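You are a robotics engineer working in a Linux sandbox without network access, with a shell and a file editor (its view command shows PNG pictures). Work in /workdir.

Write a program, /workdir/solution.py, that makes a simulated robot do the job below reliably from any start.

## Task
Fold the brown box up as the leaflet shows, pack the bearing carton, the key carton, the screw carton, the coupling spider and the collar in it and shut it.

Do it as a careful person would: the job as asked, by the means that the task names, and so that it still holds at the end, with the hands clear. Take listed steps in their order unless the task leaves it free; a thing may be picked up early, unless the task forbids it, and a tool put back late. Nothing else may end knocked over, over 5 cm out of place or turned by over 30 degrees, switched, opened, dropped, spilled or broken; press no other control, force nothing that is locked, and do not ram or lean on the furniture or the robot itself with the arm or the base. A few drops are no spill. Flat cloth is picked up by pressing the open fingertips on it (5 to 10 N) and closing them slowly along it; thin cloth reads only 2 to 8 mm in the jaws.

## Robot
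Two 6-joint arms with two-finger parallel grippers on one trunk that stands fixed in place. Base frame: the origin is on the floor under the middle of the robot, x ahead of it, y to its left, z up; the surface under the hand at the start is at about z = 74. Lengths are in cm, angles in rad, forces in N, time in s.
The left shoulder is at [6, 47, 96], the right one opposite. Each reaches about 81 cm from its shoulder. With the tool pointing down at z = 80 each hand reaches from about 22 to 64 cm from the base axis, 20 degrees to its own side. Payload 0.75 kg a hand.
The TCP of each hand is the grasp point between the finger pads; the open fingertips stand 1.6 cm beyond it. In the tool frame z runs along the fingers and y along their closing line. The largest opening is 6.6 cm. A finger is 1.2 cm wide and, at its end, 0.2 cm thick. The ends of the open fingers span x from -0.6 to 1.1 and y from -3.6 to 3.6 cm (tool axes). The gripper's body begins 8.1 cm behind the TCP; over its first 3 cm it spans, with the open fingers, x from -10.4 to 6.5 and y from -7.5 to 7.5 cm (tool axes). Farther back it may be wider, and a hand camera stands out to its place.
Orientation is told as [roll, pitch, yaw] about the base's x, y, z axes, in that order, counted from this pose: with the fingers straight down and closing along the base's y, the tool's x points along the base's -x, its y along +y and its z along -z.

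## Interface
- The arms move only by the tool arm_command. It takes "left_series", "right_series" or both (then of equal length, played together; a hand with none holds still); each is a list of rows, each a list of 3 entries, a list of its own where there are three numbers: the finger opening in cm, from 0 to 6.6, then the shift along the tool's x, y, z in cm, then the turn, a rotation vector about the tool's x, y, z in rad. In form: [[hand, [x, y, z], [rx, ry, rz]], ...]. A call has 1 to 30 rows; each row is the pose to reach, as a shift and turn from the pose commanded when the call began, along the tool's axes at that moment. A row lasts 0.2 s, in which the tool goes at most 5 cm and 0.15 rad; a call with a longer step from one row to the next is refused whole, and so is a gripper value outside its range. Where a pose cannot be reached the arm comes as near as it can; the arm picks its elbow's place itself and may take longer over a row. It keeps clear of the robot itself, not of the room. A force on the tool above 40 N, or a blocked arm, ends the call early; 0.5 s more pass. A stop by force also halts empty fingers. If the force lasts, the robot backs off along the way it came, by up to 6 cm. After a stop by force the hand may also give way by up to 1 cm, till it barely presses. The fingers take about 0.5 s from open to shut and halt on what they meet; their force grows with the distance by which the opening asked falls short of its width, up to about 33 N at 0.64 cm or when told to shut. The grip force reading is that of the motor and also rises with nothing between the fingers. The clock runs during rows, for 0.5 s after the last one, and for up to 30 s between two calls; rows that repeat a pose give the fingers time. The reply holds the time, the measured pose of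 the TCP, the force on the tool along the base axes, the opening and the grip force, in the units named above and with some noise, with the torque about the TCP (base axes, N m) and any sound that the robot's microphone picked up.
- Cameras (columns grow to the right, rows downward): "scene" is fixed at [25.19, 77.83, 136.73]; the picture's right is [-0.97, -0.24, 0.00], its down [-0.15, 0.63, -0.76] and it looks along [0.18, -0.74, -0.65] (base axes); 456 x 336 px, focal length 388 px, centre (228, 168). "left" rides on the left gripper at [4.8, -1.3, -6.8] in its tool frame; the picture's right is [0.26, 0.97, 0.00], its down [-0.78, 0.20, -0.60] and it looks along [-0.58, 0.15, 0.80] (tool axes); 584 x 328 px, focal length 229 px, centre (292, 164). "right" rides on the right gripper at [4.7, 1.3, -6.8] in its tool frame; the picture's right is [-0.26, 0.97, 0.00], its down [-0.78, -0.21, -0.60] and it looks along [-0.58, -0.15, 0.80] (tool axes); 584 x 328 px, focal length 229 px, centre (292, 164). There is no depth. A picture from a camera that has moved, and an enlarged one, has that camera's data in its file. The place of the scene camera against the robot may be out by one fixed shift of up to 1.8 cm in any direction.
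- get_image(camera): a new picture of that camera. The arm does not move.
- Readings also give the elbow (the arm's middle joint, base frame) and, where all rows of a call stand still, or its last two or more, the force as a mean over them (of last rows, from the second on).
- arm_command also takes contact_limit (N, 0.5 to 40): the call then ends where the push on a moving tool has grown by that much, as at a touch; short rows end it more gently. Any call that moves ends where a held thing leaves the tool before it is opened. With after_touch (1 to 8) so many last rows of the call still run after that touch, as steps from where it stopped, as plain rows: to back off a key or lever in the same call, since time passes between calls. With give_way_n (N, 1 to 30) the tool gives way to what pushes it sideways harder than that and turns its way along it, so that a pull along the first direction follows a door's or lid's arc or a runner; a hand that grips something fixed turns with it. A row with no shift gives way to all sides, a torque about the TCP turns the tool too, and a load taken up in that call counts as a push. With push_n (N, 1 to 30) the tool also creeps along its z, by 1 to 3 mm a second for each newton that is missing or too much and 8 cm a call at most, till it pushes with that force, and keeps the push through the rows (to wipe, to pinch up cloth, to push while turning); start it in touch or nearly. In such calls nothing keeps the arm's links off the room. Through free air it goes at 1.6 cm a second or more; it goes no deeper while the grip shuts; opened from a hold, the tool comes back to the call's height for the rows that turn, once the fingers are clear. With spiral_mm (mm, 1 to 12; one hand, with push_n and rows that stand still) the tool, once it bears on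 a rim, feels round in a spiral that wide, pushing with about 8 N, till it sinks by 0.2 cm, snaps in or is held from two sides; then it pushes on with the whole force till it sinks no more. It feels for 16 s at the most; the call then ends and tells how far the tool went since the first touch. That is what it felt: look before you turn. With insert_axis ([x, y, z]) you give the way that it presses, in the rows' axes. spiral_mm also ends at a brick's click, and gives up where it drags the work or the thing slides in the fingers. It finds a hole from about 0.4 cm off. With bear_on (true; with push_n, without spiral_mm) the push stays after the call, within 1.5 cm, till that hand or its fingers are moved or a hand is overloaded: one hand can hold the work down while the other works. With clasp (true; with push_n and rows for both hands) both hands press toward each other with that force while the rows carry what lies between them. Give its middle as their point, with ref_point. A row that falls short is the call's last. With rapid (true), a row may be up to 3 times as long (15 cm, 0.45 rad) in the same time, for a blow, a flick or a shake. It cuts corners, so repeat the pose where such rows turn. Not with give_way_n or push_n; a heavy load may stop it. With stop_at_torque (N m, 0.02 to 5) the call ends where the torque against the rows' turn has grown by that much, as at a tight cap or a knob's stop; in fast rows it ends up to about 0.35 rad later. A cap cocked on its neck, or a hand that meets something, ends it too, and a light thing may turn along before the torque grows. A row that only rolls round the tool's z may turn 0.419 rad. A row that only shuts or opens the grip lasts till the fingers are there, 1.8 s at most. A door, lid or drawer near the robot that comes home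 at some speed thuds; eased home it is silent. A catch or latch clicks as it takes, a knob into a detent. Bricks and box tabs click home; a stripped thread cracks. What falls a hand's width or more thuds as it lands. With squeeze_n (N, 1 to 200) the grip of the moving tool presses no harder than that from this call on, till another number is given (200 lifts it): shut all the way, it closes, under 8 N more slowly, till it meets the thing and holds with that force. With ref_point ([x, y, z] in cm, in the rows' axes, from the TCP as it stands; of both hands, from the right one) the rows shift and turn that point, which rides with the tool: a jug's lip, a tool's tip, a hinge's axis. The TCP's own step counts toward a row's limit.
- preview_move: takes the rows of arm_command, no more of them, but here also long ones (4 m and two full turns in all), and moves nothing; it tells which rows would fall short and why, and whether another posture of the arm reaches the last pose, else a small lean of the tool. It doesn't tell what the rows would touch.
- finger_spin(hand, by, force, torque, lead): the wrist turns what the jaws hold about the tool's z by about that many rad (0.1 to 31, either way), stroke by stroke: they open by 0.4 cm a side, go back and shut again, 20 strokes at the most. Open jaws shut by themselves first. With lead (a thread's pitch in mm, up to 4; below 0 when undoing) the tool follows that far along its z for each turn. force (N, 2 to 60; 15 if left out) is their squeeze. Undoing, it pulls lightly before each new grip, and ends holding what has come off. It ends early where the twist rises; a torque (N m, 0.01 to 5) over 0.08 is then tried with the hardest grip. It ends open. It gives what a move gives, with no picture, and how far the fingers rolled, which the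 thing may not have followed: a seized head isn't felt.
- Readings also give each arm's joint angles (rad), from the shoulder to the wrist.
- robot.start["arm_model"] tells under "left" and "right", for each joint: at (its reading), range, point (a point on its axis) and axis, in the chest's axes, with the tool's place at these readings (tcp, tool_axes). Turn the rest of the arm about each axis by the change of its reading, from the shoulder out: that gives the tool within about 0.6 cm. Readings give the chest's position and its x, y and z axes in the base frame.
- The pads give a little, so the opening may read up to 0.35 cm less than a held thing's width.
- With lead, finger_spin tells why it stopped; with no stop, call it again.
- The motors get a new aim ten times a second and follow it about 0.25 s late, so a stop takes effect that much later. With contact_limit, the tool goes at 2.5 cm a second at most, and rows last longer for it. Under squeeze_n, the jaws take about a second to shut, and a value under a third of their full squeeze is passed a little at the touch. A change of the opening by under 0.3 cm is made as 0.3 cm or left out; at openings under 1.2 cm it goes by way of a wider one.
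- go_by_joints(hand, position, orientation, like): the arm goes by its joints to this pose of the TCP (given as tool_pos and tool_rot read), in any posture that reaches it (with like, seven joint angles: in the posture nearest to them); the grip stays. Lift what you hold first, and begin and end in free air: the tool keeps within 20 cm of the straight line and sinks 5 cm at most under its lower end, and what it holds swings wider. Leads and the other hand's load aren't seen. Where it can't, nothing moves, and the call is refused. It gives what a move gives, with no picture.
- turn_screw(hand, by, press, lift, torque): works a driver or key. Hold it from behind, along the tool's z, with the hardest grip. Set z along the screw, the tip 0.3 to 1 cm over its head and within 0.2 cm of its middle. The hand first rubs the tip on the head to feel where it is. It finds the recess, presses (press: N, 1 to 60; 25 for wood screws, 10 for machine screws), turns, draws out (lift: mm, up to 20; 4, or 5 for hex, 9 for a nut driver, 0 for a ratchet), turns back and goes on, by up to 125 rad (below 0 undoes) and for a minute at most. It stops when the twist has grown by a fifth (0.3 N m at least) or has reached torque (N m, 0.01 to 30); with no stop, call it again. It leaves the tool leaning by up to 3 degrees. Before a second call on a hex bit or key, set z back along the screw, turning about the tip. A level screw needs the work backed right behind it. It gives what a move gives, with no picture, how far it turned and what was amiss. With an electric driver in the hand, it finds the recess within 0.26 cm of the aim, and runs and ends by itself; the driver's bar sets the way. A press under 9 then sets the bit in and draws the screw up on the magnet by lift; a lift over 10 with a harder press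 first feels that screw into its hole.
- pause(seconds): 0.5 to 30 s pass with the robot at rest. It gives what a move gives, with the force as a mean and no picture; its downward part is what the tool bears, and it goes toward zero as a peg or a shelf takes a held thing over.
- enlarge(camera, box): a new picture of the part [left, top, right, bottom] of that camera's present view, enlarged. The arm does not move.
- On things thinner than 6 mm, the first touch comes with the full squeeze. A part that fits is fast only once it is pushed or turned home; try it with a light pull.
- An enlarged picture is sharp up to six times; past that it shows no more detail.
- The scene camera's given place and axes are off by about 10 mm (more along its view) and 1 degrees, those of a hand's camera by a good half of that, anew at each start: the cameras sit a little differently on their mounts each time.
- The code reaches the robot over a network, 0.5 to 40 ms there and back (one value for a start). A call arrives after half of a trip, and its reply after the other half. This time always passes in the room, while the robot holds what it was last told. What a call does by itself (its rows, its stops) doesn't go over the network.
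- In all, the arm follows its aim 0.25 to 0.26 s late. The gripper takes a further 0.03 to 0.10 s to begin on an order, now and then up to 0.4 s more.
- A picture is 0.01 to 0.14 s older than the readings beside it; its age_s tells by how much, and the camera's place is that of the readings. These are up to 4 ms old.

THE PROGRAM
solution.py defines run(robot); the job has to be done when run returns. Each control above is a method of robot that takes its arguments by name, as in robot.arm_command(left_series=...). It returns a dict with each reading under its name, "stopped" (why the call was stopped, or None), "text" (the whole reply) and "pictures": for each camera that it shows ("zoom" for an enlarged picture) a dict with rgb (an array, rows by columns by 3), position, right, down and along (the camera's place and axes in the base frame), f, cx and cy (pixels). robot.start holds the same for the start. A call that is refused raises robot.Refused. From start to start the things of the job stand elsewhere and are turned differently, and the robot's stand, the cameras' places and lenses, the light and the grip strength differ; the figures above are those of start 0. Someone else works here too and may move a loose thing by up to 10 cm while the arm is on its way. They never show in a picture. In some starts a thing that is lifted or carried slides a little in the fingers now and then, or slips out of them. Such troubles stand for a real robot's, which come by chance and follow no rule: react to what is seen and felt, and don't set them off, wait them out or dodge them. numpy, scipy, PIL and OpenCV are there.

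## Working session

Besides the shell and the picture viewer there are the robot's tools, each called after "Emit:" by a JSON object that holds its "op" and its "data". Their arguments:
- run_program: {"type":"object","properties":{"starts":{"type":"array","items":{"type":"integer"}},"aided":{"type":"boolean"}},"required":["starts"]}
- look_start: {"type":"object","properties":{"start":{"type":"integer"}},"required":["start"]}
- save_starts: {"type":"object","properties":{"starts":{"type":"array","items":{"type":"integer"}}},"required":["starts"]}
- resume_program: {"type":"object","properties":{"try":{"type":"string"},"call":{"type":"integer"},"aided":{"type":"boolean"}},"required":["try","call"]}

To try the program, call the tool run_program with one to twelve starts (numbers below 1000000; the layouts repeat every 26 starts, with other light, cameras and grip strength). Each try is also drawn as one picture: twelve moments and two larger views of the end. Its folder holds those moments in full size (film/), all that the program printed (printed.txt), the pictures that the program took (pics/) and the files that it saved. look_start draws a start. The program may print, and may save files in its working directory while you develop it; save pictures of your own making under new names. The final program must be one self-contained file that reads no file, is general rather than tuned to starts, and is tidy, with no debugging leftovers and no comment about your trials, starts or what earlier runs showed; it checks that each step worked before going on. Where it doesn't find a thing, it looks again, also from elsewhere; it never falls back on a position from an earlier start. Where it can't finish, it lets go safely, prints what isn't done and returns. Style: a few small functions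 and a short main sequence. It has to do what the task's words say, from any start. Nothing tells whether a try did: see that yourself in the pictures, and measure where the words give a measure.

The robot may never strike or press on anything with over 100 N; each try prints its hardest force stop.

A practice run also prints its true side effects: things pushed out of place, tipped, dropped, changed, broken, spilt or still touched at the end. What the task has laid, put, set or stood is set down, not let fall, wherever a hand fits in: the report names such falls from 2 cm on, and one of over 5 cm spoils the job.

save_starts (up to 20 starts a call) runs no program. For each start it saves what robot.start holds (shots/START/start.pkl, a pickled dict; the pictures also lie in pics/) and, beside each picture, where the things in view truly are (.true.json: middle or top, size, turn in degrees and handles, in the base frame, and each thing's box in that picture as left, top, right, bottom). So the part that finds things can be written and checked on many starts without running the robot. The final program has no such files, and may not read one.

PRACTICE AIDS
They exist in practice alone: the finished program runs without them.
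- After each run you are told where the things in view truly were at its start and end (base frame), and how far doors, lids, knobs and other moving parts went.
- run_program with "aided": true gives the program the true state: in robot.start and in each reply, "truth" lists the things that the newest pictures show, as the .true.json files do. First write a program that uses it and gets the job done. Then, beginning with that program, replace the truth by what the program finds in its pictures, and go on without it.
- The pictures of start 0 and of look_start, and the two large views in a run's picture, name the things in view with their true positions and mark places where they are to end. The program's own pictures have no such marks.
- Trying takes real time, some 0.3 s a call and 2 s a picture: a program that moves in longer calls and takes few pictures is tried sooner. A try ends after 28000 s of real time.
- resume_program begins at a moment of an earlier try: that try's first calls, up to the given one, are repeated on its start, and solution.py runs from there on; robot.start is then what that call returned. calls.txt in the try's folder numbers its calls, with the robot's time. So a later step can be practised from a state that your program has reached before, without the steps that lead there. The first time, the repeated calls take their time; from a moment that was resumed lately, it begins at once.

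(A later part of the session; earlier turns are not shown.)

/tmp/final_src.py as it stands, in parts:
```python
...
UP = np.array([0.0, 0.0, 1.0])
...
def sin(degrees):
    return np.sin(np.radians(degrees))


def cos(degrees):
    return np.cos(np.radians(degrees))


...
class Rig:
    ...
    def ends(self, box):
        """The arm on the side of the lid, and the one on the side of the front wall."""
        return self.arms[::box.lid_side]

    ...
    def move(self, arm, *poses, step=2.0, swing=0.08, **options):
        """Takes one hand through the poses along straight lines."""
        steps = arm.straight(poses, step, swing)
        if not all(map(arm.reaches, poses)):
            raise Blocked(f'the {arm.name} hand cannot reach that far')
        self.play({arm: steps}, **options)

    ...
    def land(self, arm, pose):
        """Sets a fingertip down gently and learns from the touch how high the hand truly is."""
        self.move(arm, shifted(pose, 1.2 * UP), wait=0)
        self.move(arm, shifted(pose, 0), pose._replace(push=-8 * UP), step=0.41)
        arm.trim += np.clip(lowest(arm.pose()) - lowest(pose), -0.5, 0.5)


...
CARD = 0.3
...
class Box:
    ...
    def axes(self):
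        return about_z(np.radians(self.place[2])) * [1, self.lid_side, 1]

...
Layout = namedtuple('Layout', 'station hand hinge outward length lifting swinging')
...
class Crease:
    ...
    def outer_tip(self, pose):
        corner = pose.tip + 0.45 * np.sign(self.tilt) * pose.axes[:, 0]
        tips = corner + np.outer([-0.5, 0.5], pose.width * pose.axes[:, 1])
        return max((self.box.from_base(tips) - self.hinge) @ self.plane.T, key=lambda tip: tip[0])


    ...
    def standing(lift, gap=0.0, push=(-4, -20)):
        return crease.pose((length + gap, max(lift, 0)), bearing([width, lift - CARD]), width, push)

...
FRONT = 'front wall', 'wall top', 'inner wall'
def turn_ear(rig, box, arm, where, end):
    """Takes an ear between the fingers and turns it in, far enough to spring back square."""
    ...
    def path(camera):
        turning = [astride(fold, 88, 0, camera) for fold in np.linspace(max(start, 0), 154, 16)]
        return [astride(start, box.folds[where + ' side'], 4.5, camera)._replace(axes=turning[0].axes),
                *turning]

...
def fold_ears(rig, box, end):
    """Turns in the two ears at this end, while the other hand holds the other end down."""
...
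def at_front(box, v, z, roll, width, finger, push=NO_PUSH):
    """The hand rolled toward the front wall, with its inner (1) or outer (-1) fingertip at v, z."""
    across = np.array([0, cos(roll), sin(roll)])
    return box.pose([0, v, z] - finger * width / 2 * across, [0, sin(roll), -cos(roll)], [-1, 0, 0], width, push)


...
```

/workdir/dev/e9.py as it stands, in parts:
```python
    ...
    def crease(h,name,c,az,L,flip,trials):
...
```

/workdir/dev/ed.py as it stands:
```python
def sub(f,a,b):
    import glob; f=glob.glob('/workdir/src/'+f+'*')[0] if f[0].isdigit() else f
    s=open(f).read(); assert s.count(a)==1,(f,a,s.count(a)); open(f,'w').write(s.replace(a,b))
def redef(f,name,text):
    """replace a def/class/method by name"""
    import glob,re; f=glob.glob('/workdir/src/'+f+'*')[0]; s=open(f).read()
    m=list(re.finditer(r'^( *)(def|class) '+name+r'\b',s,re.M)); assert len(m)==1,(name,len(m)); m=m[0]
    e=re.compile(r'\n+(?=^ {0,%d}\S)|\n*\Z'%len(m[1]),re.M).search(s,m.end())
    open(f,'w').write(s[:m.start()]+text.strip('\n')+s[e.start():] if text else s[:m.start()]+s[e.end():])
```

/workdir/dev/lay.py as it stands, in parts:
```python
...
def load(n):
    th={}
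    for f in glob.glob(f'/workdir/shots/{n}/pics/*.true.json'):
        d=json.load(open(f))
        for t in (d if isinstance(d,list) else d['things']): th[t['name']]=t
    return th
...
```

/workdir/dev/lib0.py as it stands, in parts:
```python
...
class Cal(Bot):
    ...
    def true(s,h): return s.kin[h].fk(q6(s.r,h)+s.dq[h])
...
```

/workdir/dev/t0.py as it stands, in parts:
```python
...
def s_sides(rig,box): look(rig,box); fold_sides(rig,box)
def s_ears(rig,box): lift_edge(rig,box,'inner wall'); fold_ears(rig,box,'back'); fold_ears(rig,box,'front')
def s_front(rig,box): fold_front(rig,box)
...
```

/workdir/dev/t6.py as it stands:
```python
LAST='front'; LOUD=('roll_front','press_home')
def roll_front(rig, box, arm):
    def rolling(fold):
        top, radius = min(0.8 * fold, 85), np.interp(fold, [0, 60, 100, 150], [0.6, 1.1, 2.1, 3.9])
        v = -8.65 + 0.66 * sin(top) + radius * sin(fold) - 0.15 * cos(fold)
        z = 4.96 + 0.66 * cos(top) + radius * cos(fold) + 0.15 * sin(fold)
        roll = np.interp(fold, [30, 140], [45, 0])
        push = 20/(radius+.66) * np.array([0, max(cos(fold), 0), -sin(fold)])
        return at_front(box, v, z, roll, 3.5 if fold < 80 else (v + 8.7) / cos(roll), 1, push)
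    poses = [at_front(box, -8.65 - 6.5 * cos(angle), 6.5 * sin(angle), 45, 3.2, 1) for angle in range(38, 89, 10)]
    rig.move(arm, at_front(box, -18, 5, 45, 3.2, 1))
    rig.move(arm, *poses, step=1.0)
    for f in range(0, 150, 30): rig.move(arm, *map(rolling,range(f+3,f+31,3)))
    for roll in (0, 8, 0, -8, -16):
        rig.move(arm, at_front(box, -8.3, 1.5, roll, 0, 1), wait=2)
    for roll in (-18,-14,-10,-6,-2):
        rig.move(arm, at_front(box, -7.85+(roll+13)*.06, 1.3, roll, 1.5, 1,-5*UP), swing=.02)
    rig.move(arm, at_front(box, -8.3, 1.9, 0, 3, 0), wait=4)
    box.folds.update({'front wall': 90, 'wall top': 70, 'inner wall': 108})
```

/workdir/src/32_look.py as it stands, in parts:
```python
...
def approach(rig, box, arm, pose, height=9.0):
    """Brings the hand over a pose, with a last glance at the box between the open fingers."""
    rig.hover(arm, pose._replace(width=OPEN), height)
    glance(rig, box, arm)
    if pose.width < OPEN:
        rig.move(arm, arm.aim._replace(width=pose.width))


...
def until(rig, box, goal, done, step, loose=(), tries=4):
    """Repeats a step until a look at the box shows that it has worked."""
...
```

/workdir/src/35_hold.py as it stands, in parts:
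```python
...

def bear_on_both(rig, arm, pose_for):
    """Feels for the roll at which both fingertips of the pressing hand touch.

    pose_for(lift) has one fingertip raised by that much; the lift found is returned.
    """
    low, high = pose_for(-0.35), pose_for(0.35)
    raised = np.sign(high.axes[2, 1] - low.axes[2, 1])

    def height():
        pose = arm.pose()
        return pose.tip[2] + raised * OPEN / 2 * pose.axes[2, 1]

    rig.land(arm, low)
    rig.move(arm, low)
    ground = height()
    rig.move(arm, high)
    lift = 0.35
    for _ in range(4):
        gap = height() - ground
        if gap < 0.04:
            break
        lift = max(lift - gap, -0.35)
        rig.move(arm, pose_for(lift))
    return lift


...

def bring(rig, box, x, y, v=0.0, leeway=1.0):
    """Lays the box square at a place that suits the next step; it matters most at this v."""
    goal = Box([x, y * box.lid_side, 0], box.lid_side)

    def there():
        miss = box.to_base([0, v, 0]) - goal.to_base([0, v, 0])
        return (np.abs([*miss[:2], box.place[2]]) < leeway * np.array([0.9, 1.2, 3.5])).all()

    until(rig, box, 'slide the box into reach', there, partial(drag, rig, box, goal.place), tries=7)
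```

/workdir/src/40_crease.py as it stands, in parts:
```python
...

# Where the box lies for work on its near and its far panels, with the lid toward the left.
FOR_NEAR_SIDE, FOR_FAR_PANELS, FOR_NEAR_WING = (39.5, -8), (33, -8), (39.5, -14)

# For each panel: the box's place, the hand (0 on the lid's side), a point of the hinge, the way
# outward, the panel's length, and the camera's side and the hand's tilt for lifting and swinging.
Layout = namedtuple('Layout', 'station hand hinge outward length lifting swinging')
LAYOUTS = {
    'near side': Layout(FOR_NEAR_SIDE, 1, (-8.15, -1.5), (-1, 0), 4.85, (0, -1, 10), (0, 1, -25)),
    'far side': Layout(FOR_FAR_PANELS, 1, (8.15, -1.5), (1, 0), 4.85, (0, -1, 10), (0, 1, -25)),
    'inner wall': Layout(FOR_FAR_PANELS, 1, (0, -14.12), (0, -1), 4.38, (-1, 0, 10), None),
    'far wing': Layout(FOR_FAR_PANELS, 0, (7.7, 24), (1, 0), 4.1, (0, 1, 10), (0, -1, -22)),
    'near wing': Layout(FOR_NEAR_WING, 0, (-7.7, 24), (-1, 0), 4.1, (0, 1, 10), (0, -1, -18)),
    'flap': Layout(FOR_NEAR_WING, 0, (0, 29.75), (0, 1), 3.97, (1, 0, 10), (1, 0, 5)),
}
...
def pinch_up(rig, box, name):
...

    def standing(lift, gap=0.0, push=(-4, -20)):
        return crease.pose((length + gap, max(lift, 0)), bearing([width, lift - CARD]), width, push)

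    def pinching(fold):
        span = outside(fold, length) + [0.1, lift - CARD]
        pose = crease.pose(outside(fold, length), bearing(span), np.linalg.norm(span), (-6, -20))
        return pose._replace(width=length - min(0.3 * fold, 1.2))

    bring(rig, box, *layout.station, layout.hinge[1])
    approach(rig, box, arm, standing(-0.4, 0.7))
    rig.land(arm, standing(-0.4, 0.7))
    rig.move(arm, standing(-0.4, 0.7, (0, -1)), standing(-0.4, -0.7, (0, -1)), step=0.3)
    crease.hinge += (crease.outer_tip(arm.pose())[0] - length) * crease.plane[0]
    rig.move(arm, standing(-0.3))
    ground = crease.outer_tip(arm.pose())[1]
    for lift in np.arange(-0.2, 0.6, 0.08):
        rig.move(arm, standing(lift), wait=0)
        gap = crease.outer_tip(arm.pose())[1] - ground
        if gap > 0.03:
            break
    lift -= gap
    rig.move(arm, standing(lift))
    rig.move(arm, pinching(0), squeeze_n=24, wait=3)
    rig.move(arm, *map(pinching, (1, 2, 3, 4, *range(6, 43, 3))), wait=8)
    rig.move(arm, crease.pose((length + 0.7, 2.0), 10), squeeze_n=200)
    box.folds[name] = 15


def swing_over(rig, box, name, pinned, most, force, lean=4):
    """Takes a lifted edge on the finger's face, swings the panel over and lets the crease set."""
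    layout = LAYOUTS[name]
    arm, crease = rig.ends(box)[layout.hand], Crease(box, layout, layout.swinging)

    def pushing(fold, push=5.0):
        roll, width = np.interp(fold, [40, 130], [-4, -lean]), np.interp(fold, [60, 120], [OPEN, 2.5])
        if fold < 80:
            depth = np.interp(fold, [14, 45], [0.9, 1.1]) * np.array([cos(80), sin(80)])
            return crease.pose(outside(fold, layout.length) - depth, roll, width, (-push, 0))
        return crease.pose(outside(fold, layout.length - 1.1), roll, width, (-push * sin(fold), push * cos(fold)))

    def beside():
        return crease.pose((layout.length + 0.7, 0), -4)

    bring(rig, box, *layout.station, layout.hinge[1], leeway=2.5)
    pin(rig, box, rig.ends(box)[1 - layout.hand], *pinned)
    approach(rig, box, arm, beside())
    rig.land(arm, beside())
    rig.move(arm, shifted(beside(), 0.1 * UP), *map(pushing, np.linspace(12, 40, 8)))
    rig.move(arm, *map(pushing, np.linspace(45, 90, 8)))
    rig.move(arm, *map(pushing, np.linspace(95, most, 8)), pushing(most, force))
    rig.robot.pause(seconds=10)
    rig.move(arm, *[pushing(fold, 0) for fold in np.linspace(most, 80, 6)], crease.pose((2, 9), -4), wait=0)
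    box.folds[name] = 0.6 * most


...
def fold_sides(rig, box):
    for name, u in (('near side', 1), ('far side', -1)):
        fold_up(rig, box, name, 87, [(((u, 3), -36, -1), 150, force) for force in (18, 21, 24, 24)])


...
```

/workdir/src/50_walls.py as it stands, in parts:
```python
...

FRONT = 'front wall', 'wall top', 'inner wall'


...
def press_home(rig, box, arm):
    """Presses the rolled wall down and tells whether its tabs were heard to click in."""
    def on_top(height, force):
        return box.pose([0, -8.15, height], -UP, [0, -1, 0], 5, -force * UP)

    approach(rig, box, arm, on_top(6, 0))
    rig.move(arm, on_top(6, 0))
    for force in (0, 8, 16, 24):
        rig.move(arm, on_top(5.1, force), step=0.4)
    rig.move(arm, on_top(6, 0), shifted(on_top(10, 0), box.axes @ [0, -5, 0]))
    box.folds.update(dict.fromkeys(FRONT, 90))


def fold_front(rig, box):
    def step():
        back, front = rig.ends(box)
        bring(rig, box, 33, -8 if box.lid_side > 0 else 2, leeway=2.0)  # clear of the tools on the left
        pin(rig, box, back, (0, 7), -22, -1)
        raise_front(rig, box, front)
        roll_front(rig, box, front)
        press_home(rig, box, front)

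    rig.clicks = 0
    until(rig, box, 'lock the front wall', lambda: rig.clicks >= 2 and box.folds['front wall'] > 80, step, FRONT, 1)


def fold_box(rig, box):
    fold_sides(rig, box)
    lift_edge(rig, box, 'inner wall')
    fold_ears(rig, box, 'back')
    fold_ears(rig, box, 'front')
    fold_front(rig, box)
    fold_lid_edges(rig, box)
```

```bash
cd /workdir && cat dev/t4.py dev/mock.py dev/mk.py dev/ed.py dev/v.py oo
```

```text
STAGES=['picked','wings','ready','up','up2','backed','lid']
def s_wings(rig,box,back,front):
    tlook(rig,box,'left')
    pin(rig,box,front,(0,18.5),36,1); tlook(rig,box)
    for hinge,out,L,cam,tilt,lean,most,f in(((7.7,24),(1,0),4.1,(0,-1),-22,4,150,8),((-7.7,25),(-1,0),4.1,(0,-1),-18,4,150,8),((0,29.75),(0,1),3.97,(1,0),5,20,108,6)):
        c=Crease(rig,box,back,hinge,out,L,cam,tilt); c.swing(most,f,lean); tlook(rig,box,'left'); print(rig.robot.true)
    park(rig,box,back); park(rig,box,front)
def s_ready(rig,box,back,front):
    bring(rig,box,front,[36,-8,0],.6); park(rig,box,front); tlook(rig,box)
    g=box.pose([-8.15,-3.5,3.2],[0,sin(38),-cos(38)],[0,1,0],3)
    rig.hover(front,g); rig.move(front,g,g._replace(width=0),wait=4); rig.move(front,g._replace(width=0,push=-6*UP))
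def s_up(rig,box,back,front):
    tlook(rig,box,'scene')
    raise_back(rig,box,back); park(rig,box,back)
def s_up2(rig,box,back,front):
    spy=rig.robot
    p=behind_lid(box,8); q=shifted(p,box.axes@[0,8,0])
    rig.hover(back,q,16); tlook(rig,box,'scene'); rig.move(back,q,p)
    for a in [14,*range(20,131,10)]: rig.move(back,behind_lid(box,a),step=1)
    rig.move(back,behind_lid(box,137),step=1)
def s_backed(rig,box,back,front):
    spy=rig.robot
    g=front.aim._replace(width=3); rig.move(front,shifted(g,0),wait=3); rig.move(front,shifted(g,-4*g.axes[:,2]),shifted(g,box.axes@[0,-18,6]))
    tlook(rig,box,'right')
    for r in(12,8,4,0): rig.move(back,spanning(box,on_lid(145,r+6.5,-.8),on_lid(145,r,-.15)),step=1)
    rig.move(back,backing(box,146,.7),step=1)
    rig.move(back,backing(box,150),step=1)
    spy.zoom(box.to_base([0,0,8]),20)
def s_lid(rig,box,back,front):
    spy=rig.robot
    rig.hover(front,tucking(box,158,50),18); tlook(rig,box,'right'); print(spy.fresh)
    for a,f in((158,50),(158,65),(158,80),(158,95),(160,110),(164,108),(167,106),(170,104)):
        rig.move(front,tucking(box,a,f,np.array([0,6,0])*(f>70)),step=.6)
    spy.zoom(box.to_base([0,-4,5]),12); tlook(rig,box,'right')
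    rig.move(front,tucking(box,171,50),step=.6); rig.rise(back,12)
    for a in(174,177,180): rig.move(front,tucking(box,a,50)._replace(push=-8*UP) if a<175 else spanning(box,on_lid(a,15.7,-.15),on_lid(a,13.5,-.15),-10*UP),step=.6)
    spy.pause(seconds=5); print(spy.true)
    rig.rise(front,14); 
    for i in range(4): spy.pause(seconds=15); tlook(rig,box,'right'); print({k:spy.true[k] for k in spy.fresh if k!='floor'})
    park(rig,box,back); park(rig,box,front); spy.zoom(box.to_base([0,0,4]),16); print(spy.true)
STAGES=['picked','wings','ready','packed']
def s_ready(rig,box,back,front):
    bring(rig,box,front,[33.5,-7,0],.6); park(rig,box,front); tlook(rig,box)
def tparts(rig):
    s=rig.robot
    if MOCK: return s.__dict__.setdefault('pl',{'bearing carton':(59.6,17.3,-93),'key carton':(54.4,9.2,-106),'screw carton':(57,-.6,59),'coupling spider':(59.1,-12.1,162),'collar':(57.5,-25.2,0)})
    s.get_image(camera='scene'); return {k:(*s.things[k]['centre'][:2],s.things[k]['yaw']) for k in PARTS}
def s_packed(rig,box,back,front):
    todo=list(PARTS); spy=rig.robot
    for i in range(9):
        if not todo: break
        pl=tparts(rig); pl={k:pl[k] for k in todo}
        G={k:best_grip(rig,k,pl,TABLE) for k in todo}; k=min(G,key=lambda k:G[k][0] if G[k] else 999); print(k,pl[k],G[k] and (G[k][0],G[k][1].name))
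        if not G[k]:
            slide_nearer(rig,k,pl[k])
            if MOCK: spy.pl[k]=(50,14*np.sign(pl[k][1]),pl[k][2])
        else:
            c,arm,g=G[k]; rig.hover(arm,g,7); spy.get_image(camera=arm.name); put_in(rig,box,arm,k,g); todo.remove(k); spy.get_image(camera=arm.name)
            if not MOCK: t=spy.things[k]; print('   ->',box.from_base(np.array(t['centre'])),t['yaw'],t['tilt'])
        for a in rig.arms: park(rig,box,a)
    spy.zoom(box.to_base([0,0,3]),14)
STAGES+=['up','backed','lid']
def s_up(rig,box,back,front):
    tlook(rig,box,'scene')
    g=box.pose([8.15,-3.5,3.3],[0,sin(32),-cos(32)],[0,1,0],2.4)
    rig.hover(front,g); rig.move(front,g,g._replace(width=0),wait=4); rig.move(front,g._replace(width=0,push=-6*UP))
    raise_back(rig,box,back); rig.rise(back,18)
def s_backed(rig,box,back,front):
    spy=rig.robot
    p=behind_lid(box,16); q=shifted(p,box.axes@[0,7,2])
    rig.hover(back,q,20); tlook(rig,box,'left'); rig.move(back,q,p)
    for a in range(20,101,20): rig.move(back,behind_lid(box,a-10+6*(a==20)),behind_lid(box,a),step=1)
    g=front.aim._replace(width=2.4); rig.move(front,shifted(g,0),wait=3); rig.move(front,shifted(g,-4*g.axes[:,2]),shifted(g,box.axes@[0,-18,6]))
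    for a in range(110,141,10): rig.move(back,behind_lid(box,a),step=1)
    for r in(12,8,4,0): rig.move(back,spanning(box,on_lid(145,r+6.5,-.8),on_lid(145,r,-.15)),step=1)
    tlook(rig,box,'right')
    rig.move(back,backing(box,148,1.2),step=1)
    rig.move(back,backing(box,152,.2),step=1)
def s_lid(rig,box,back,front):
    spy=rig.robot
    rig.hover(front,tucking(box,158,50),18); tlook(rig,box,'right'); print(spy.fresh)
    for a,f,F_ in((158,50,0),(158,65,0),(158,80,3),(158,95,6),(158,110,9),(160,120,10),(164,120,10),(168,115,10),(171,110,10)):
        rig.move(front,tucking(box,a,f,np.array([0,F_,0])),step=.6)
        if a==160: tlook(rig,box,None) if MOCK else spy.get_image(camera='right')
    tlook(rig,box,'right')
    P=lambda a,f: spanning(box,on_lid(a,19.5,-.6),on_lid(a,13.5,-.15),-f*UP)
    rig.move(front,P(172,0),step=.6)
    for a in(175,178,180): rig.move(front,P(a,8),step=.6)
    rig.move(back,shifted(back.aim,box.axes@[0,2,2])); park(rig,box,back)
    spy.pause(seconds=5); print(spy.true)
    rig.rise(front,14); 
    for i in range(4): spy.pause(seconds=15); tlook(rig,box,'scene'); print({k:spy.true[k] for k in ('lid','back wall','flap') if k in spy.fresh})
    park(rig,box,back); park(rig,box,front); spy.zoom(box.to_base([0,0,4]),16); print(spy.true)
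"""kinematic dry run of solution.py"""
import sys,pickle,runpy,inspect; sys.path.insert(0,'/workdir/dev')
from lib0 import *
from geo import gripper,cloud,cKDTree
CL={w:cloud(gripper(w),1.) for w in range(8)}
from lay import load
COLS={'bearing carton':(30,70,160),'key carton':(40,120,65),'screw carton':(215,110,40),'coupling spider':(200,45,40),'collar':(45,43,48)}
class Mock:
    def __init__(s,n):
        s.start=pickle.load(open(f'/workdir/shots/{n}/start.pkl','rb'));s.start['truth']=[];s.q={h:joints(s.start,h) for h in SIDE};s.w={h:6.6 for h in SIDE}
        th=load(n);b=th['brown box'];s.box=g['Box']([*b['centre'][:2],(b['yaw']+90)%180-90],1 if abs(b['yaw'])<90 else -1)
        th.setdefault('coupling spider',dict(centre=[57,-3,74.8],yaw=0,size=[4.4,4.4,1.6]))
        s.parts={k:[np.array(th[k]['centre']),th[k]['yaw'],np.array(th[k]['size'])] for k in COLS}
    def put(s,arms):
        for a in arms: s.q[a.name]=ik(a.name,*a.told);a.mount=a.mount*0;a.offsets=a.offsets*0;a.card_shade=np.array([165,.47,.06])
    def state(s):
        r=dict(s.start);r['text']='clock'+' heard: click'*any(f.function=='press_home' for f in inspect.stack(0))
        for h in SIDE:
            p,R=fk(h,s.q[h]);g=-SIDE[h];r[h+'_tool_pos']=p;r[h+'_tool_rot']=to_rpy(R);r[h+'_joint angles']=np.insert(s.q[h]*[g,1,1,g,1,g],2,0);r[h+'_width']=s.w[h]
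        return r
    def arm_command(s,**k):
        for h in SIDE:
            if h+'_series' in k:
                P=fk(h,s.q[h]);P_w=s.w[h];w,d,a=k[h+'_series'][-1];s.q[h]=iknear(h,P[0]+P[1]@d,P[1]@rv(a),s.q[h]);s.w[h]=w;Q=fk(h,s.q[h])
                for v in s.parts.values():
                    t=P[0]+P[1]@TIP;e=t-v[0]
                    if w<.1 and np.hypot(*e[:2])<1.6 and e[2]<1.7:
                        m=Q[0]+Q[1]@TIP-t
                        if P_w>1: s.w[h]=v[2][1];v[0]=v[0]+m;v[1]+=np.degrees(lg(Q[1]@P[1].T)[2])
                        else: v[0]=v[0]+m*[1,1,0]
                    elif np.hypot(*e[:2])<1.6: v[0][2]=min(v[0][2],74.3+v[2][2]/2)
        return s.state()
    def pause(s,**k): return s.state()
    enlarge=go_by_joints=pause
    def get_image(s,camera):
        if camera=='scene': return {'text':''}
        import cv2
        p=dict(s.start['pictures'][camera]);a,A=fk(camera,joints(s.start,camera));b,B=fk(camera,s.q[camera])
        for k in('right','down','along'): p[k]=B@A.T@p[k]
        p['position']=b+B@A.T@(p['position']-a);M=np.c_[p['right'],p['down'],p['along']]
        fr=inspect.stack(0)[1:]
        if not any(f.function=='calibrate' for f in fr): s.box=next((f.frame.f_locals['box'] for f in fr if f.frame.f_locals.get('box')),s.box)
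        im=np.zeros((328,584,3),np.uint8);im[:]=(108,116,126)
        def fill(P,c):
            d=(P-p['position'])@M;x=d[:,:2]/np.maximum(d[:,2:],.5)*p['f']+[p['cx']-.5,p['cy']-.5];big=np.zeros((984,1752),np.uint8)
            cv2.fillConvexPoly(layer,cv2.convexHull(((x*3+1)*16).astype(np.int32)),c,shift=4)
        layer=cv2.resize(im,None,fx=3,fy=3)
        for P in np.split(s.box.to_base(s.box.folded(g['CORNERS'])),g['CORNER_SPLITS']): fill(P,(200,170,122))
        for k,(c,yaw,size) in s.parts.items():
            o=np.array([[1,1],[1,-1],[-1,-1],[-1,1]]) if 'carton' in k else np.c_[np.cos(np.arange(24)/3.82),np.sin(np.arange(24)/3.82)]
            fill(np.array([[*x,z] for x in o for z in(-1,1)])*size/2@rz(np.radians(yaw)).T+c,COLS[k])
        for P in gripper(s.w[camera])[:2]: fill(P@B.T+b,(25,25,25))
        p['rgb']=cv2.resize(layer,(584,328),interpolation=cv2.INTER_AREA);return {'text':'','pictures':{camera:p}}
KEY=float(sys.argv[2]) if len(sys.argv)>2 else 41.5
g=runpy.run_path('/workdir/solution.py');play=g['Rig'].play
def check(rig,paths,**k):
    worst=[99,99,9,99,0,99]
    for a in rig.arms: a.trim=0
    for i in range(max(map(len,paths.values()))):
        C=[]
        for a in rig.arms:
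            p=paths[a][min(i,len(paths[a])-1)] if a in paths else a.aim;c=CL[int(round(max(0,p.width)))];C.append((c-TIP)@p.axes.T+p.tip)
            if a in paths:
                worst[0]=min(worst[0],np.maximum(C[-1][:,0]-18,C[-1][:,2]-83.3).min());worst[3]=min(worst[3],C[-1][c[:,2]<-7,2].min()-74);q=a.joints(p)-a.offsets;worst[2]=min(worst[2],q[4]);worst[4]=max(worst[4],q[1]);worst[5]=min(worst[5],*[np.linalg.norm(np.maximum(np.abs(C[-1]-[x,KEY,z])-h,0),axis=1).min() for x,z,h in((30.5,84.6,[.8,3.6,.8]),(30.5,80,[.4,.4,5]),(30.5,76.1,[3,3,2.1]),(47.5,75.5,[9.5,5,1.5]))])
        worst[1]=min(worst[1],cKDTree(C[0]).query(C[1][::2],distance_upper_bound=5)[0].min())
    if worst[0]<1.2 or worst[1]<2 or worst[2]<.22 or worst[3]<1.2 or worst[4]>1.14 or worst[5]<2: print('call',rig.robot.n+1,[f.function for f in inspect.stack(0)[1:6] if f.function not in('play','move','travel')][:2],'platform %.1f hands %.1f q5 %.2f body z %.1f q2 %.2f key %.1f'%tuple(worst))
    return play(rig,paths,**k)
g['Rig'].play=check
g['run'](Mock(int(sys.argv[1])))
"""mk.py experiment [run-prefix checkpoint]"""
import sys,glob,base64,pickle
src=''.join(open(f).read() for f in sorted(glob.glob('/workdir/src/*.py')))
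if len(sys.argv)>1:
    res=None
    if len(sys.argv)>3:
        f=sorted(glob.glob(f'/workdir/runs/{sys.argv[2]}*/cp_{sys.argv[3]}.pkl'))[-1]; res=base64.b64encode(open(f,'rb').read()); print('resume',f.split('/')[-2],'call',pickle.load(open(f,'rb'))['n'])
    src+=open('/workdir/dev/h.py').read()+f'RESUME={res!r}\n'+open('/workdir/dev/t0.py').read()+open(f'/workdir/dev/{sys.argv[1]}.py').read()
open('/workdir/solution.py','w').write(src.rstrip('\n')+'\n')
def sub(f,a,b):
    import glob; f=glob.glob('/workdir/src/'+f+'*')[0] if f[0].isdigit() else f
    s=open(f).read(); assert s.count(a)==1,(f,a,s.count(a)); open(f,'w').write(s.replace(a,b))
def redef(f,name,text):
    """replace a def/class/method by name"""
    import glob,re; f=glob.glob('/workdir/src/'+f+'*')[0]; s=open(f).read()
    m=list(re.finditer(r'^( *)(def|class) '+name+r'\b',s,re.M)); assert len(m)==1,(name,len(m)); m=m[0]
    e=re.compile(r'\n+(?=^ {0,%d}\S)|\n*\Z'%len(m[1]),re.M).search(s,m.end())
    open(f,'w').write(s[:m.start()]+text.strip('\n')+s[e.start():] if text else s[:m.start()]+s[e.end():])
"""offline access to the final code"""
import sys,glob,pickle,time,json; sys.path.insert(0,'/workdir/dev')
from PIL import Image
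from an import sheet
_f='/tmp/final_src.py'; open(_f,'w').write(''.join(open(f).read() for f in sorted(glob.glob('/workdir/src/*.py')))); exec(compile(open(_f).read(),_f,'exec'))
np.set_printoptions(precision=2, suppress=True, linewidth=200)
def draw(box,v,label=''):
    im=(255*(v.rgb/255)**.75).astype(np.uint8); im[v.hidden]=im[v.hidden]//2+np.uint8([50,0,50])
    n,p,_=v.outline(box,[box.to_base(box.folded(f)) for f in EDGES])
    for P,c in((v.edges,(255,255,0)),(p,(255,0,0))):
        x=np.round(P).astype(int); x=x[(x>=0).all(1)&(x<v.shape[::-1]).all(1)]; im[x[:,1],x[:,0]]=c
    im=np.ascontiguousarray(im); cv2.putText(im,label,(4,320),0,.5,(0,255,0),1); return im
def load_run(d,by=None):
    P=pickle.load(open(d+'/pics.pkl','rb')); fs=[f for f in sorted(glob.glob(d+'/pics/*.png')) if '/000_' not in f and f.endswith(('left.png','right.png'))]
    assert len(fs)==len(P),(len(fs),len(P))
    for p,f in zip(P,fs): p['file']=f
    return [p for p in P if by is None or by in p['by']]
def view_of(p,arm=None):
    if arm is None: arm=Arm.__new__(Arm); arm.__dict__.update(p['arm'])
    arm.width=p['arm']['width']
    return View(arm,dict(p['pic'],rgb=np.array(Image.open(p['file']).convert('RGB'))))
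#!/bin/sh
p=${1:-$(ls runs | tail -1 | cut -c1-3)}
for d in runs/$p*; do echo == $d; grep -v CHECK $d/out.txt | grep -E "${2:-.}" | cut -c1-${3:-170}; done
```

```bash
cd /workdir && ls runs | tail -30; ls shots | head -40; ls shots/0/pics; python -c "
import json
d=json.load(open('shots/0/pics/000_left.true.json'))
print(type(d)); 
for t in (d if isinstance(d,list) else d.get('things',d))[:40]:
    if not t['name'].startswith('brown box '): print(t)
"; nproc; free -g
```

```text
059_start17
060_start17
061_start17
062_start17
063_start17
064_start17
065_start17
066_start17
067_start17
068_start17
069_start17
070_start17
071_start12
071_start16
071_start17
071_start20
071_start24
071_start5
072_start12
072_start16
072_start17
072_start20
072_start24
072_start5
073_start17
074_start12
074_start17
074_start20
075_start12
076_start12
0
1
10
11
12
13
14
15
16
17
18
19
2
20
21
22
23
24
25
3
4
5
6
7
8
9
000_left.json
000_left.png
000_left.true.json
000_right.json
000_right.png
000_right.true.json
000_scene.json
000_scene.png
000_scene.true.json
<class 'dict'>
{'name': 'brown box', 'centre': [36.3, 5.6, 74.1], 'size': [16.3, 17.3, 0.3], 'yaw': 20.0, 'tilt': 0, 'foot_top_z': [74.0, 74.3], 'box': [64, 0, 224, 43]}
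{'name': 'bearing carton', 'centre': [54.1, 31.9, 74.9], 'size': [5.2, 5.2, 1.8], 'yaw': 115.0, 'tilt': 0, 'foot_top_z': [74.0, 75.8], 'box': [290, 128, 325, 163]}
{'name': 'key carton', 'centre': [57.5, 21.7, 74.9], 'size': [5.6, 3.6, 1.8], 'yaw': -161.0, 'tilt': 0, 'foot_top_z': [74.0, 75.8], 'box': [228, 132, 257, 166]}
{'name': 'screw carton', 'centre': [57.4, 11.8, 75.0], 'size': [5.0, 4.0, 2.0], 'yaw': -88.0, 'tilt': 0, 'foot_top_z': [74.0, 76.0]}
{'name': 'coupling spider', 'centre': [56.2, -9.9, 74.8], 'size': [4.4, 3.9, 1.6], 'yaw': -112.0, 'tilt': 0, 'foot_top_z': [74.0, 75.6], 'box': [0, 75, 42, 110]}
{'name': 'collar', 'centre': [60.3, 4.9, 74.8], 'size': [4.0, 4.0, 1.6], 'yaw': 147.0, 'tilt': 0, 'foot_top_z': [74.0, 75.6]}
2
               total        used        free      shared  buff/cache   available
Mem:               3           0           3           0           0           3
Swap:              0           0           0
```

```bash
cd /workdir && cat > /tmp/e.py <<'EOF'
import sys; sys.path.insert(0,'/workdir/dev')
from ed import *
redef('35','bear_on_both','')
redef('35','pressing','')
redef('35','hold','')
redef('35','pin','''
def pin(rig, box, arm, spot, lean, camera, force=21.0):
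    """Holds the flat card down with the shut hand, which leans toward v."""
    def pressing():
        pose = box.pose([*spot, CARD], [0, sin(lean), -cos(lean)], [0, camera, 0], 0, -force * UP)
        return pose._replace(tip=pose.tip + 0.45 * np.sign(pose.axes[2, 0]) * pose.axes[:, 0])

    approach(rig, box, arm, pressing())
    rig.land(arm, pressing())
    rig.move(arm, pressing())
''')
sub('40','''# Where the box lies for work on its near and its far panels, with the lid toward the left.
FOR_NEAR_SIDE, FOR_FAR_PANELS, FOR_NEAR_WING = (39.5, -8), (33, -8), (39.5, -14)

# For each panel: the box's place, the hand (0 on the lid's side), a point of the hinge, the way
# outward, the panel's length, and the camera's side and the hand's tilt for lifting and swinging.
''','''# For each panel: the box's place and leeway, the hand (0 on the lid's side), a point of the hinge,
# the way outward, its length, and the camera's side and the hand's tilt for lifting and swinging.
''')
sub('40',"Layout(FOR_NEAR_SIDE, 1,","Layout((40.3, -8, 1), 1,")
sub('40',"'far side': Layout(FOR_FAR_PANELS,","'far side': Layout((33.3, -8.5, 1),")
sub('40',"'inner wall': Layout(FOR_FAR_PANELS,","'inner wall': Layout((34, -8, 3),")
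sub('40',"'far wing': Layout(FOR_FAR_PANELS,","'far wing': Layout((34, -8, 1.5),")
sub('40',"'near wing': Layout(FOR_NEAR_WING,","'near wing': Layout((40, -14, 1),")
sub('40',"'flap': Layout(FOR_NEAR_WING,","'flap': Layout((39, -14, 2),")
sub('40',"push=(-4, -20)","push=(-4, -19)")
sub('40',"[0.1, lift - CARD]","[0.1, 0.05 - CARD]")
sub('40',"(-6, -20)","(-6, -19)")
sub('40','''    ground = crease.outer_tip(arm.pose())[1]
    for lift in np.arange(-0.2, 0.6, 0.08):
        rig.move(arm, standing(lift), wait=0)
        gap = crease.outer_tip(arm.pose())[1] - ground
        if gap > 0.03:
            break
    lift -= gap
    rig.move(arm, standing(lift))
''','''    rig.move(arm, standing(0.05), swing=0.012)
''')
sub('40',"bring(rig, box, *layout.station, layout.hinge[1], leeway=2.5)","bring(rig, box, *layout.station[:2], 2.5, layout.hinge[1])")
sub('40',"(18, 21, 24, 24)","(17, 20, 23, 24)")
sub('35',"def bring(rig, box, x, y, v=0.0, leeway=1.0):","def bring(rig, box, x, y, leeway=1.0, v=0.0):")
redef('50','fold_ears','''
def fold_ear(rig, box, where, end):
    """Turns in an ear, while the other hand holds the other end of the box down."""
    def step():
        back, front = rig.ends(box)
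        bring(rig, box, *EAR_STATIONS[name])
        pin(rig, box, *((front, (0, -11.5), 25, 1) if end == 'back' else (back, (0, 15), -10, -1)), 16)
        turn_ear(rig, box, back if end == 'back' else front, where, end)

    name = f'{where} {end} ear'
    until(rig, box, f'turn in the {name}', lambda: box.folds[name] > 55, step, (name,))
''')
sub('50',"FRONT = 'front wall', 'wall top', 'inner wall'\n","""EAR_STATIONS = {'far back ear': (32.8, -7.8, 1.1), 'far front ear': (33, -8, 2),
                'near back ear': (37.3, -7, 1.5), 'near front ear': (37.3, -7, 1.8)}
""")
redef('50','roll_front','''
def roll_front(rig, box, arm):
    """Rolls the inner wall over the ears, the narrow top first, and works its foot to the wall."""
    def rolling(fold):
        top, radius = min(0.8 * fold, 85), np.interp(fold, [0, 60, 100, 150], [0.6, 1.1, 2.1, 3.9])
        v = -8.65 + 0.66 * sin(top) + radius * sin(fold) - 0.15 * cos(fold)
        z = 4.96 + 0.66 * cos(top) + radius * cos(fold) + 0.15 * sin(fold)
        roll = np.interp(fold, [30, 140], [45, 0])
        push = 20 / (radius + 0.66) * np.array([0, max(cos(fold), 0), -sin(fold)])
        return at_front(box, v, z, roll, 3.5 if fold < 80 else (v + 8.7) / cos(roll), 1, push)

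    poses = [at_front(box, -8.65 - 6.5 * cos(angle), 6.5 * sin(angle), 45, 3.2, 1) for angle in range(38, 89, 10)]
    rig.move(arm, at_front(box, -18, 5, 45, 3.2, 1))
    rig.move(arm, *poses, step=1.0)
    for fold in range(0, 150, 30):
        rig.move(arm, *map(rolling, range(fold + 3, fold + 31, 3)))
    for roll in (0, 8, 0, -8, -16):
        rig.move(arm, at_front(box, -8.3, 1.5, roll, 0, 1), wait=2)
    rig.move(arm, *[at_front(box, 0.06 * roll - 7.07, 1.3, roll, 1.5, 1, -5 * UP) for roll in (-18, -2)], swing=0.02)
    rig.move(arm, at_front(box, -8.3, 1.9, 0, 3, 0), wait=4)
    box.folds.update({'front wall': 90, 'wall top': 85, 'inner wall': 95})
''')
sub('50','''"""Presses the rolled wall down and tells whether its tabs were heard to click in."""''','''"""Presses the rolled wall down, so that its tabs go fully into their slots."""''')
sub('50',"    box.folds.update(dict.fromkeys(FRONT, 90))\n","    box.folds.update({'wall top': 90, 'inner wall': 90})\n")
sub('50',"bring(rig, box, 33, -8 if box.lid_side > 0 else 2, leeway=2.0)","bring(rig, box, 36, -8 if box.lid_side > 0 else 2, 2.5)")
sub('50',"step, FRONT, 1)","step, ('front wall',), 1)")
sub('50',"""    fold_ears(rig, box, 'back')
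    fold_ears(rig, box, 'front')
""","""    for where, end in product(('far', 'near'), ('back', 'front')):
        fold_ear(rig, box, where, end)
""")
sub('/workdir/dev/t0.py',"fold_ears(rig,box,'back'); fold_ears(rig,box,'front')","[fold_ear(rig,box,w,e) for w,e in product(('far','near'),('back','front'))]")
sub('/workdir/dev/mock.py',"worst[0]<1.2","worst[0]<3")
EOF
python /tmp/e.py && sed -i '1,3{/^$/d}' src/35_hold.py && head -8 src/35_hold.py; tail -3 src/32_look.py; python dev/mk.py t5 && time python dev/mock.py 17 | cut -c1-150 && python dev/mock.py 20 | cut -c1-150
```

```text
# ------------------------------------------------------------------------------------- holding

def pin(rig, box, arm, spot, lean, camera, force=21.0):
    """Holds the flat card down with the shut hand, which leans toward v."""
    def pressing():
        pose = box.pose([*spot, CARD], [0, sin(lean), -cos(lean)], [0, camera, 0], 0, -force * UP)
        return pose._replace(tip=pose.tip + 0.45 * np.sign(pose.axes[2, 0]) * pose.axes[:, 0])

            print(f'While trying to {goal}: {trouble}')
            let_go(rig)
        look(rig, box, *loose)
CHECKPOINT cal 82
call 109 ['land', 'pinch_up'] platform 2.6 hands 99.0 q5 0.52 body z 8.9 q2 0.52 key 37.7
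call 110 ['land', 'pinch_up'] platform 2.5 hands 99.0 q5 0.49 body z 7.7 q2 0.55 key 37.6
call 111 ['pinch_up', 'until'] platform 2.5 hands 99.0 q5 0.49 body z 7.7 q2 0.56 key 37.6
CHECKPOINT sides 204
CHECKPOINT ears 329
call 359 ['roll_front', 'step'] platform 12.9 hands 1.9 q5 1.08 body z 8.8 q2 0.75 key 42.1
CHECKPOINT front 377
call 459 ['land', 'pinch_up'] platform 2.9 hands 99.0 q5 0.51 body z 8.8 q2 0.52 key 20.4
call 460 ['land', 'pinch_up'] platform 2.8 hands 99.0 q5 0.48 body z 7.6 q2 0.55 key 20.4
call 461 ['pinch_up', 'until'] platform 2.8 hands 99.0 q5 0.48 body z 7.6 q2 0.56 key 20.4
CHECKPOINT wings 535
CHECKPOINT cal 81
call 109 ['land', 'pinch_up'] platform 2.5 hands 99.0 q5 0.52 body z 8.9 q2 0.52 key 20.8
call 110 ['land', 'pinch_up'] platform 2.4 hands 99.0 q5 0.49 body z 7.7 q2 0.55 key 20.8
call 111 ['pinch_up', 'until'] platform 2.4 hands 99.0 q5 0.49 body z 7.7 q2 0.56 key 20.8
CHECKPOINT sides 204
call 225 ['land', 'pin'] platform 7.2 hands 99.0 q5 0.44 body z 6.6 q2 0.41 key 1.5
call 226 ['land', 'pin'] platform 7.2 hands 99.0 q5 0.42 body z 5.4 q2 0.44 key 1.5
call 227 ['pin', 'step'] platform 7.2 hands 99.0 q5 0.42 body z 5.4 q2 0.44 key 1.6
call 237 ['rise', 'stand_back'] platform 7.2 hands 99.0 q5 0.45 body z 7.3 q2 0.38 key 1.5
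CHECKPOINT ears 329
call 377 ['roll_front', 'step'] platform 11.6 hands 1.9 q5 1.29 body z 8.8 q2 0.96 key 26.5
call 378 ['roll_front', 'step'] platform 11.6 hands 2.0 q5 1.06 body z 8.4 q2 0.97 key 24.9
CHECKPOINT front 395
call 477 ['land', 'pinch_up'] platform 2.7 hands 99.0 q5 0.51 body z 8.8 q2 0.52 key 38.1
call 478 ['land', 'pinch_up'] platform 2.6 hands 99.0 q5 0.48 body z 7.6 q2 0.55 key 38.0
call 479 ['pinch_up', 'until'] platform 2.6 hands 99.0 q5 0.48 body z 7.6 q2 0.56 key 38.0
CHECKPOINT wings 553
real	0m13.788s
user	0m17.956s
sys	0m0.132s
```

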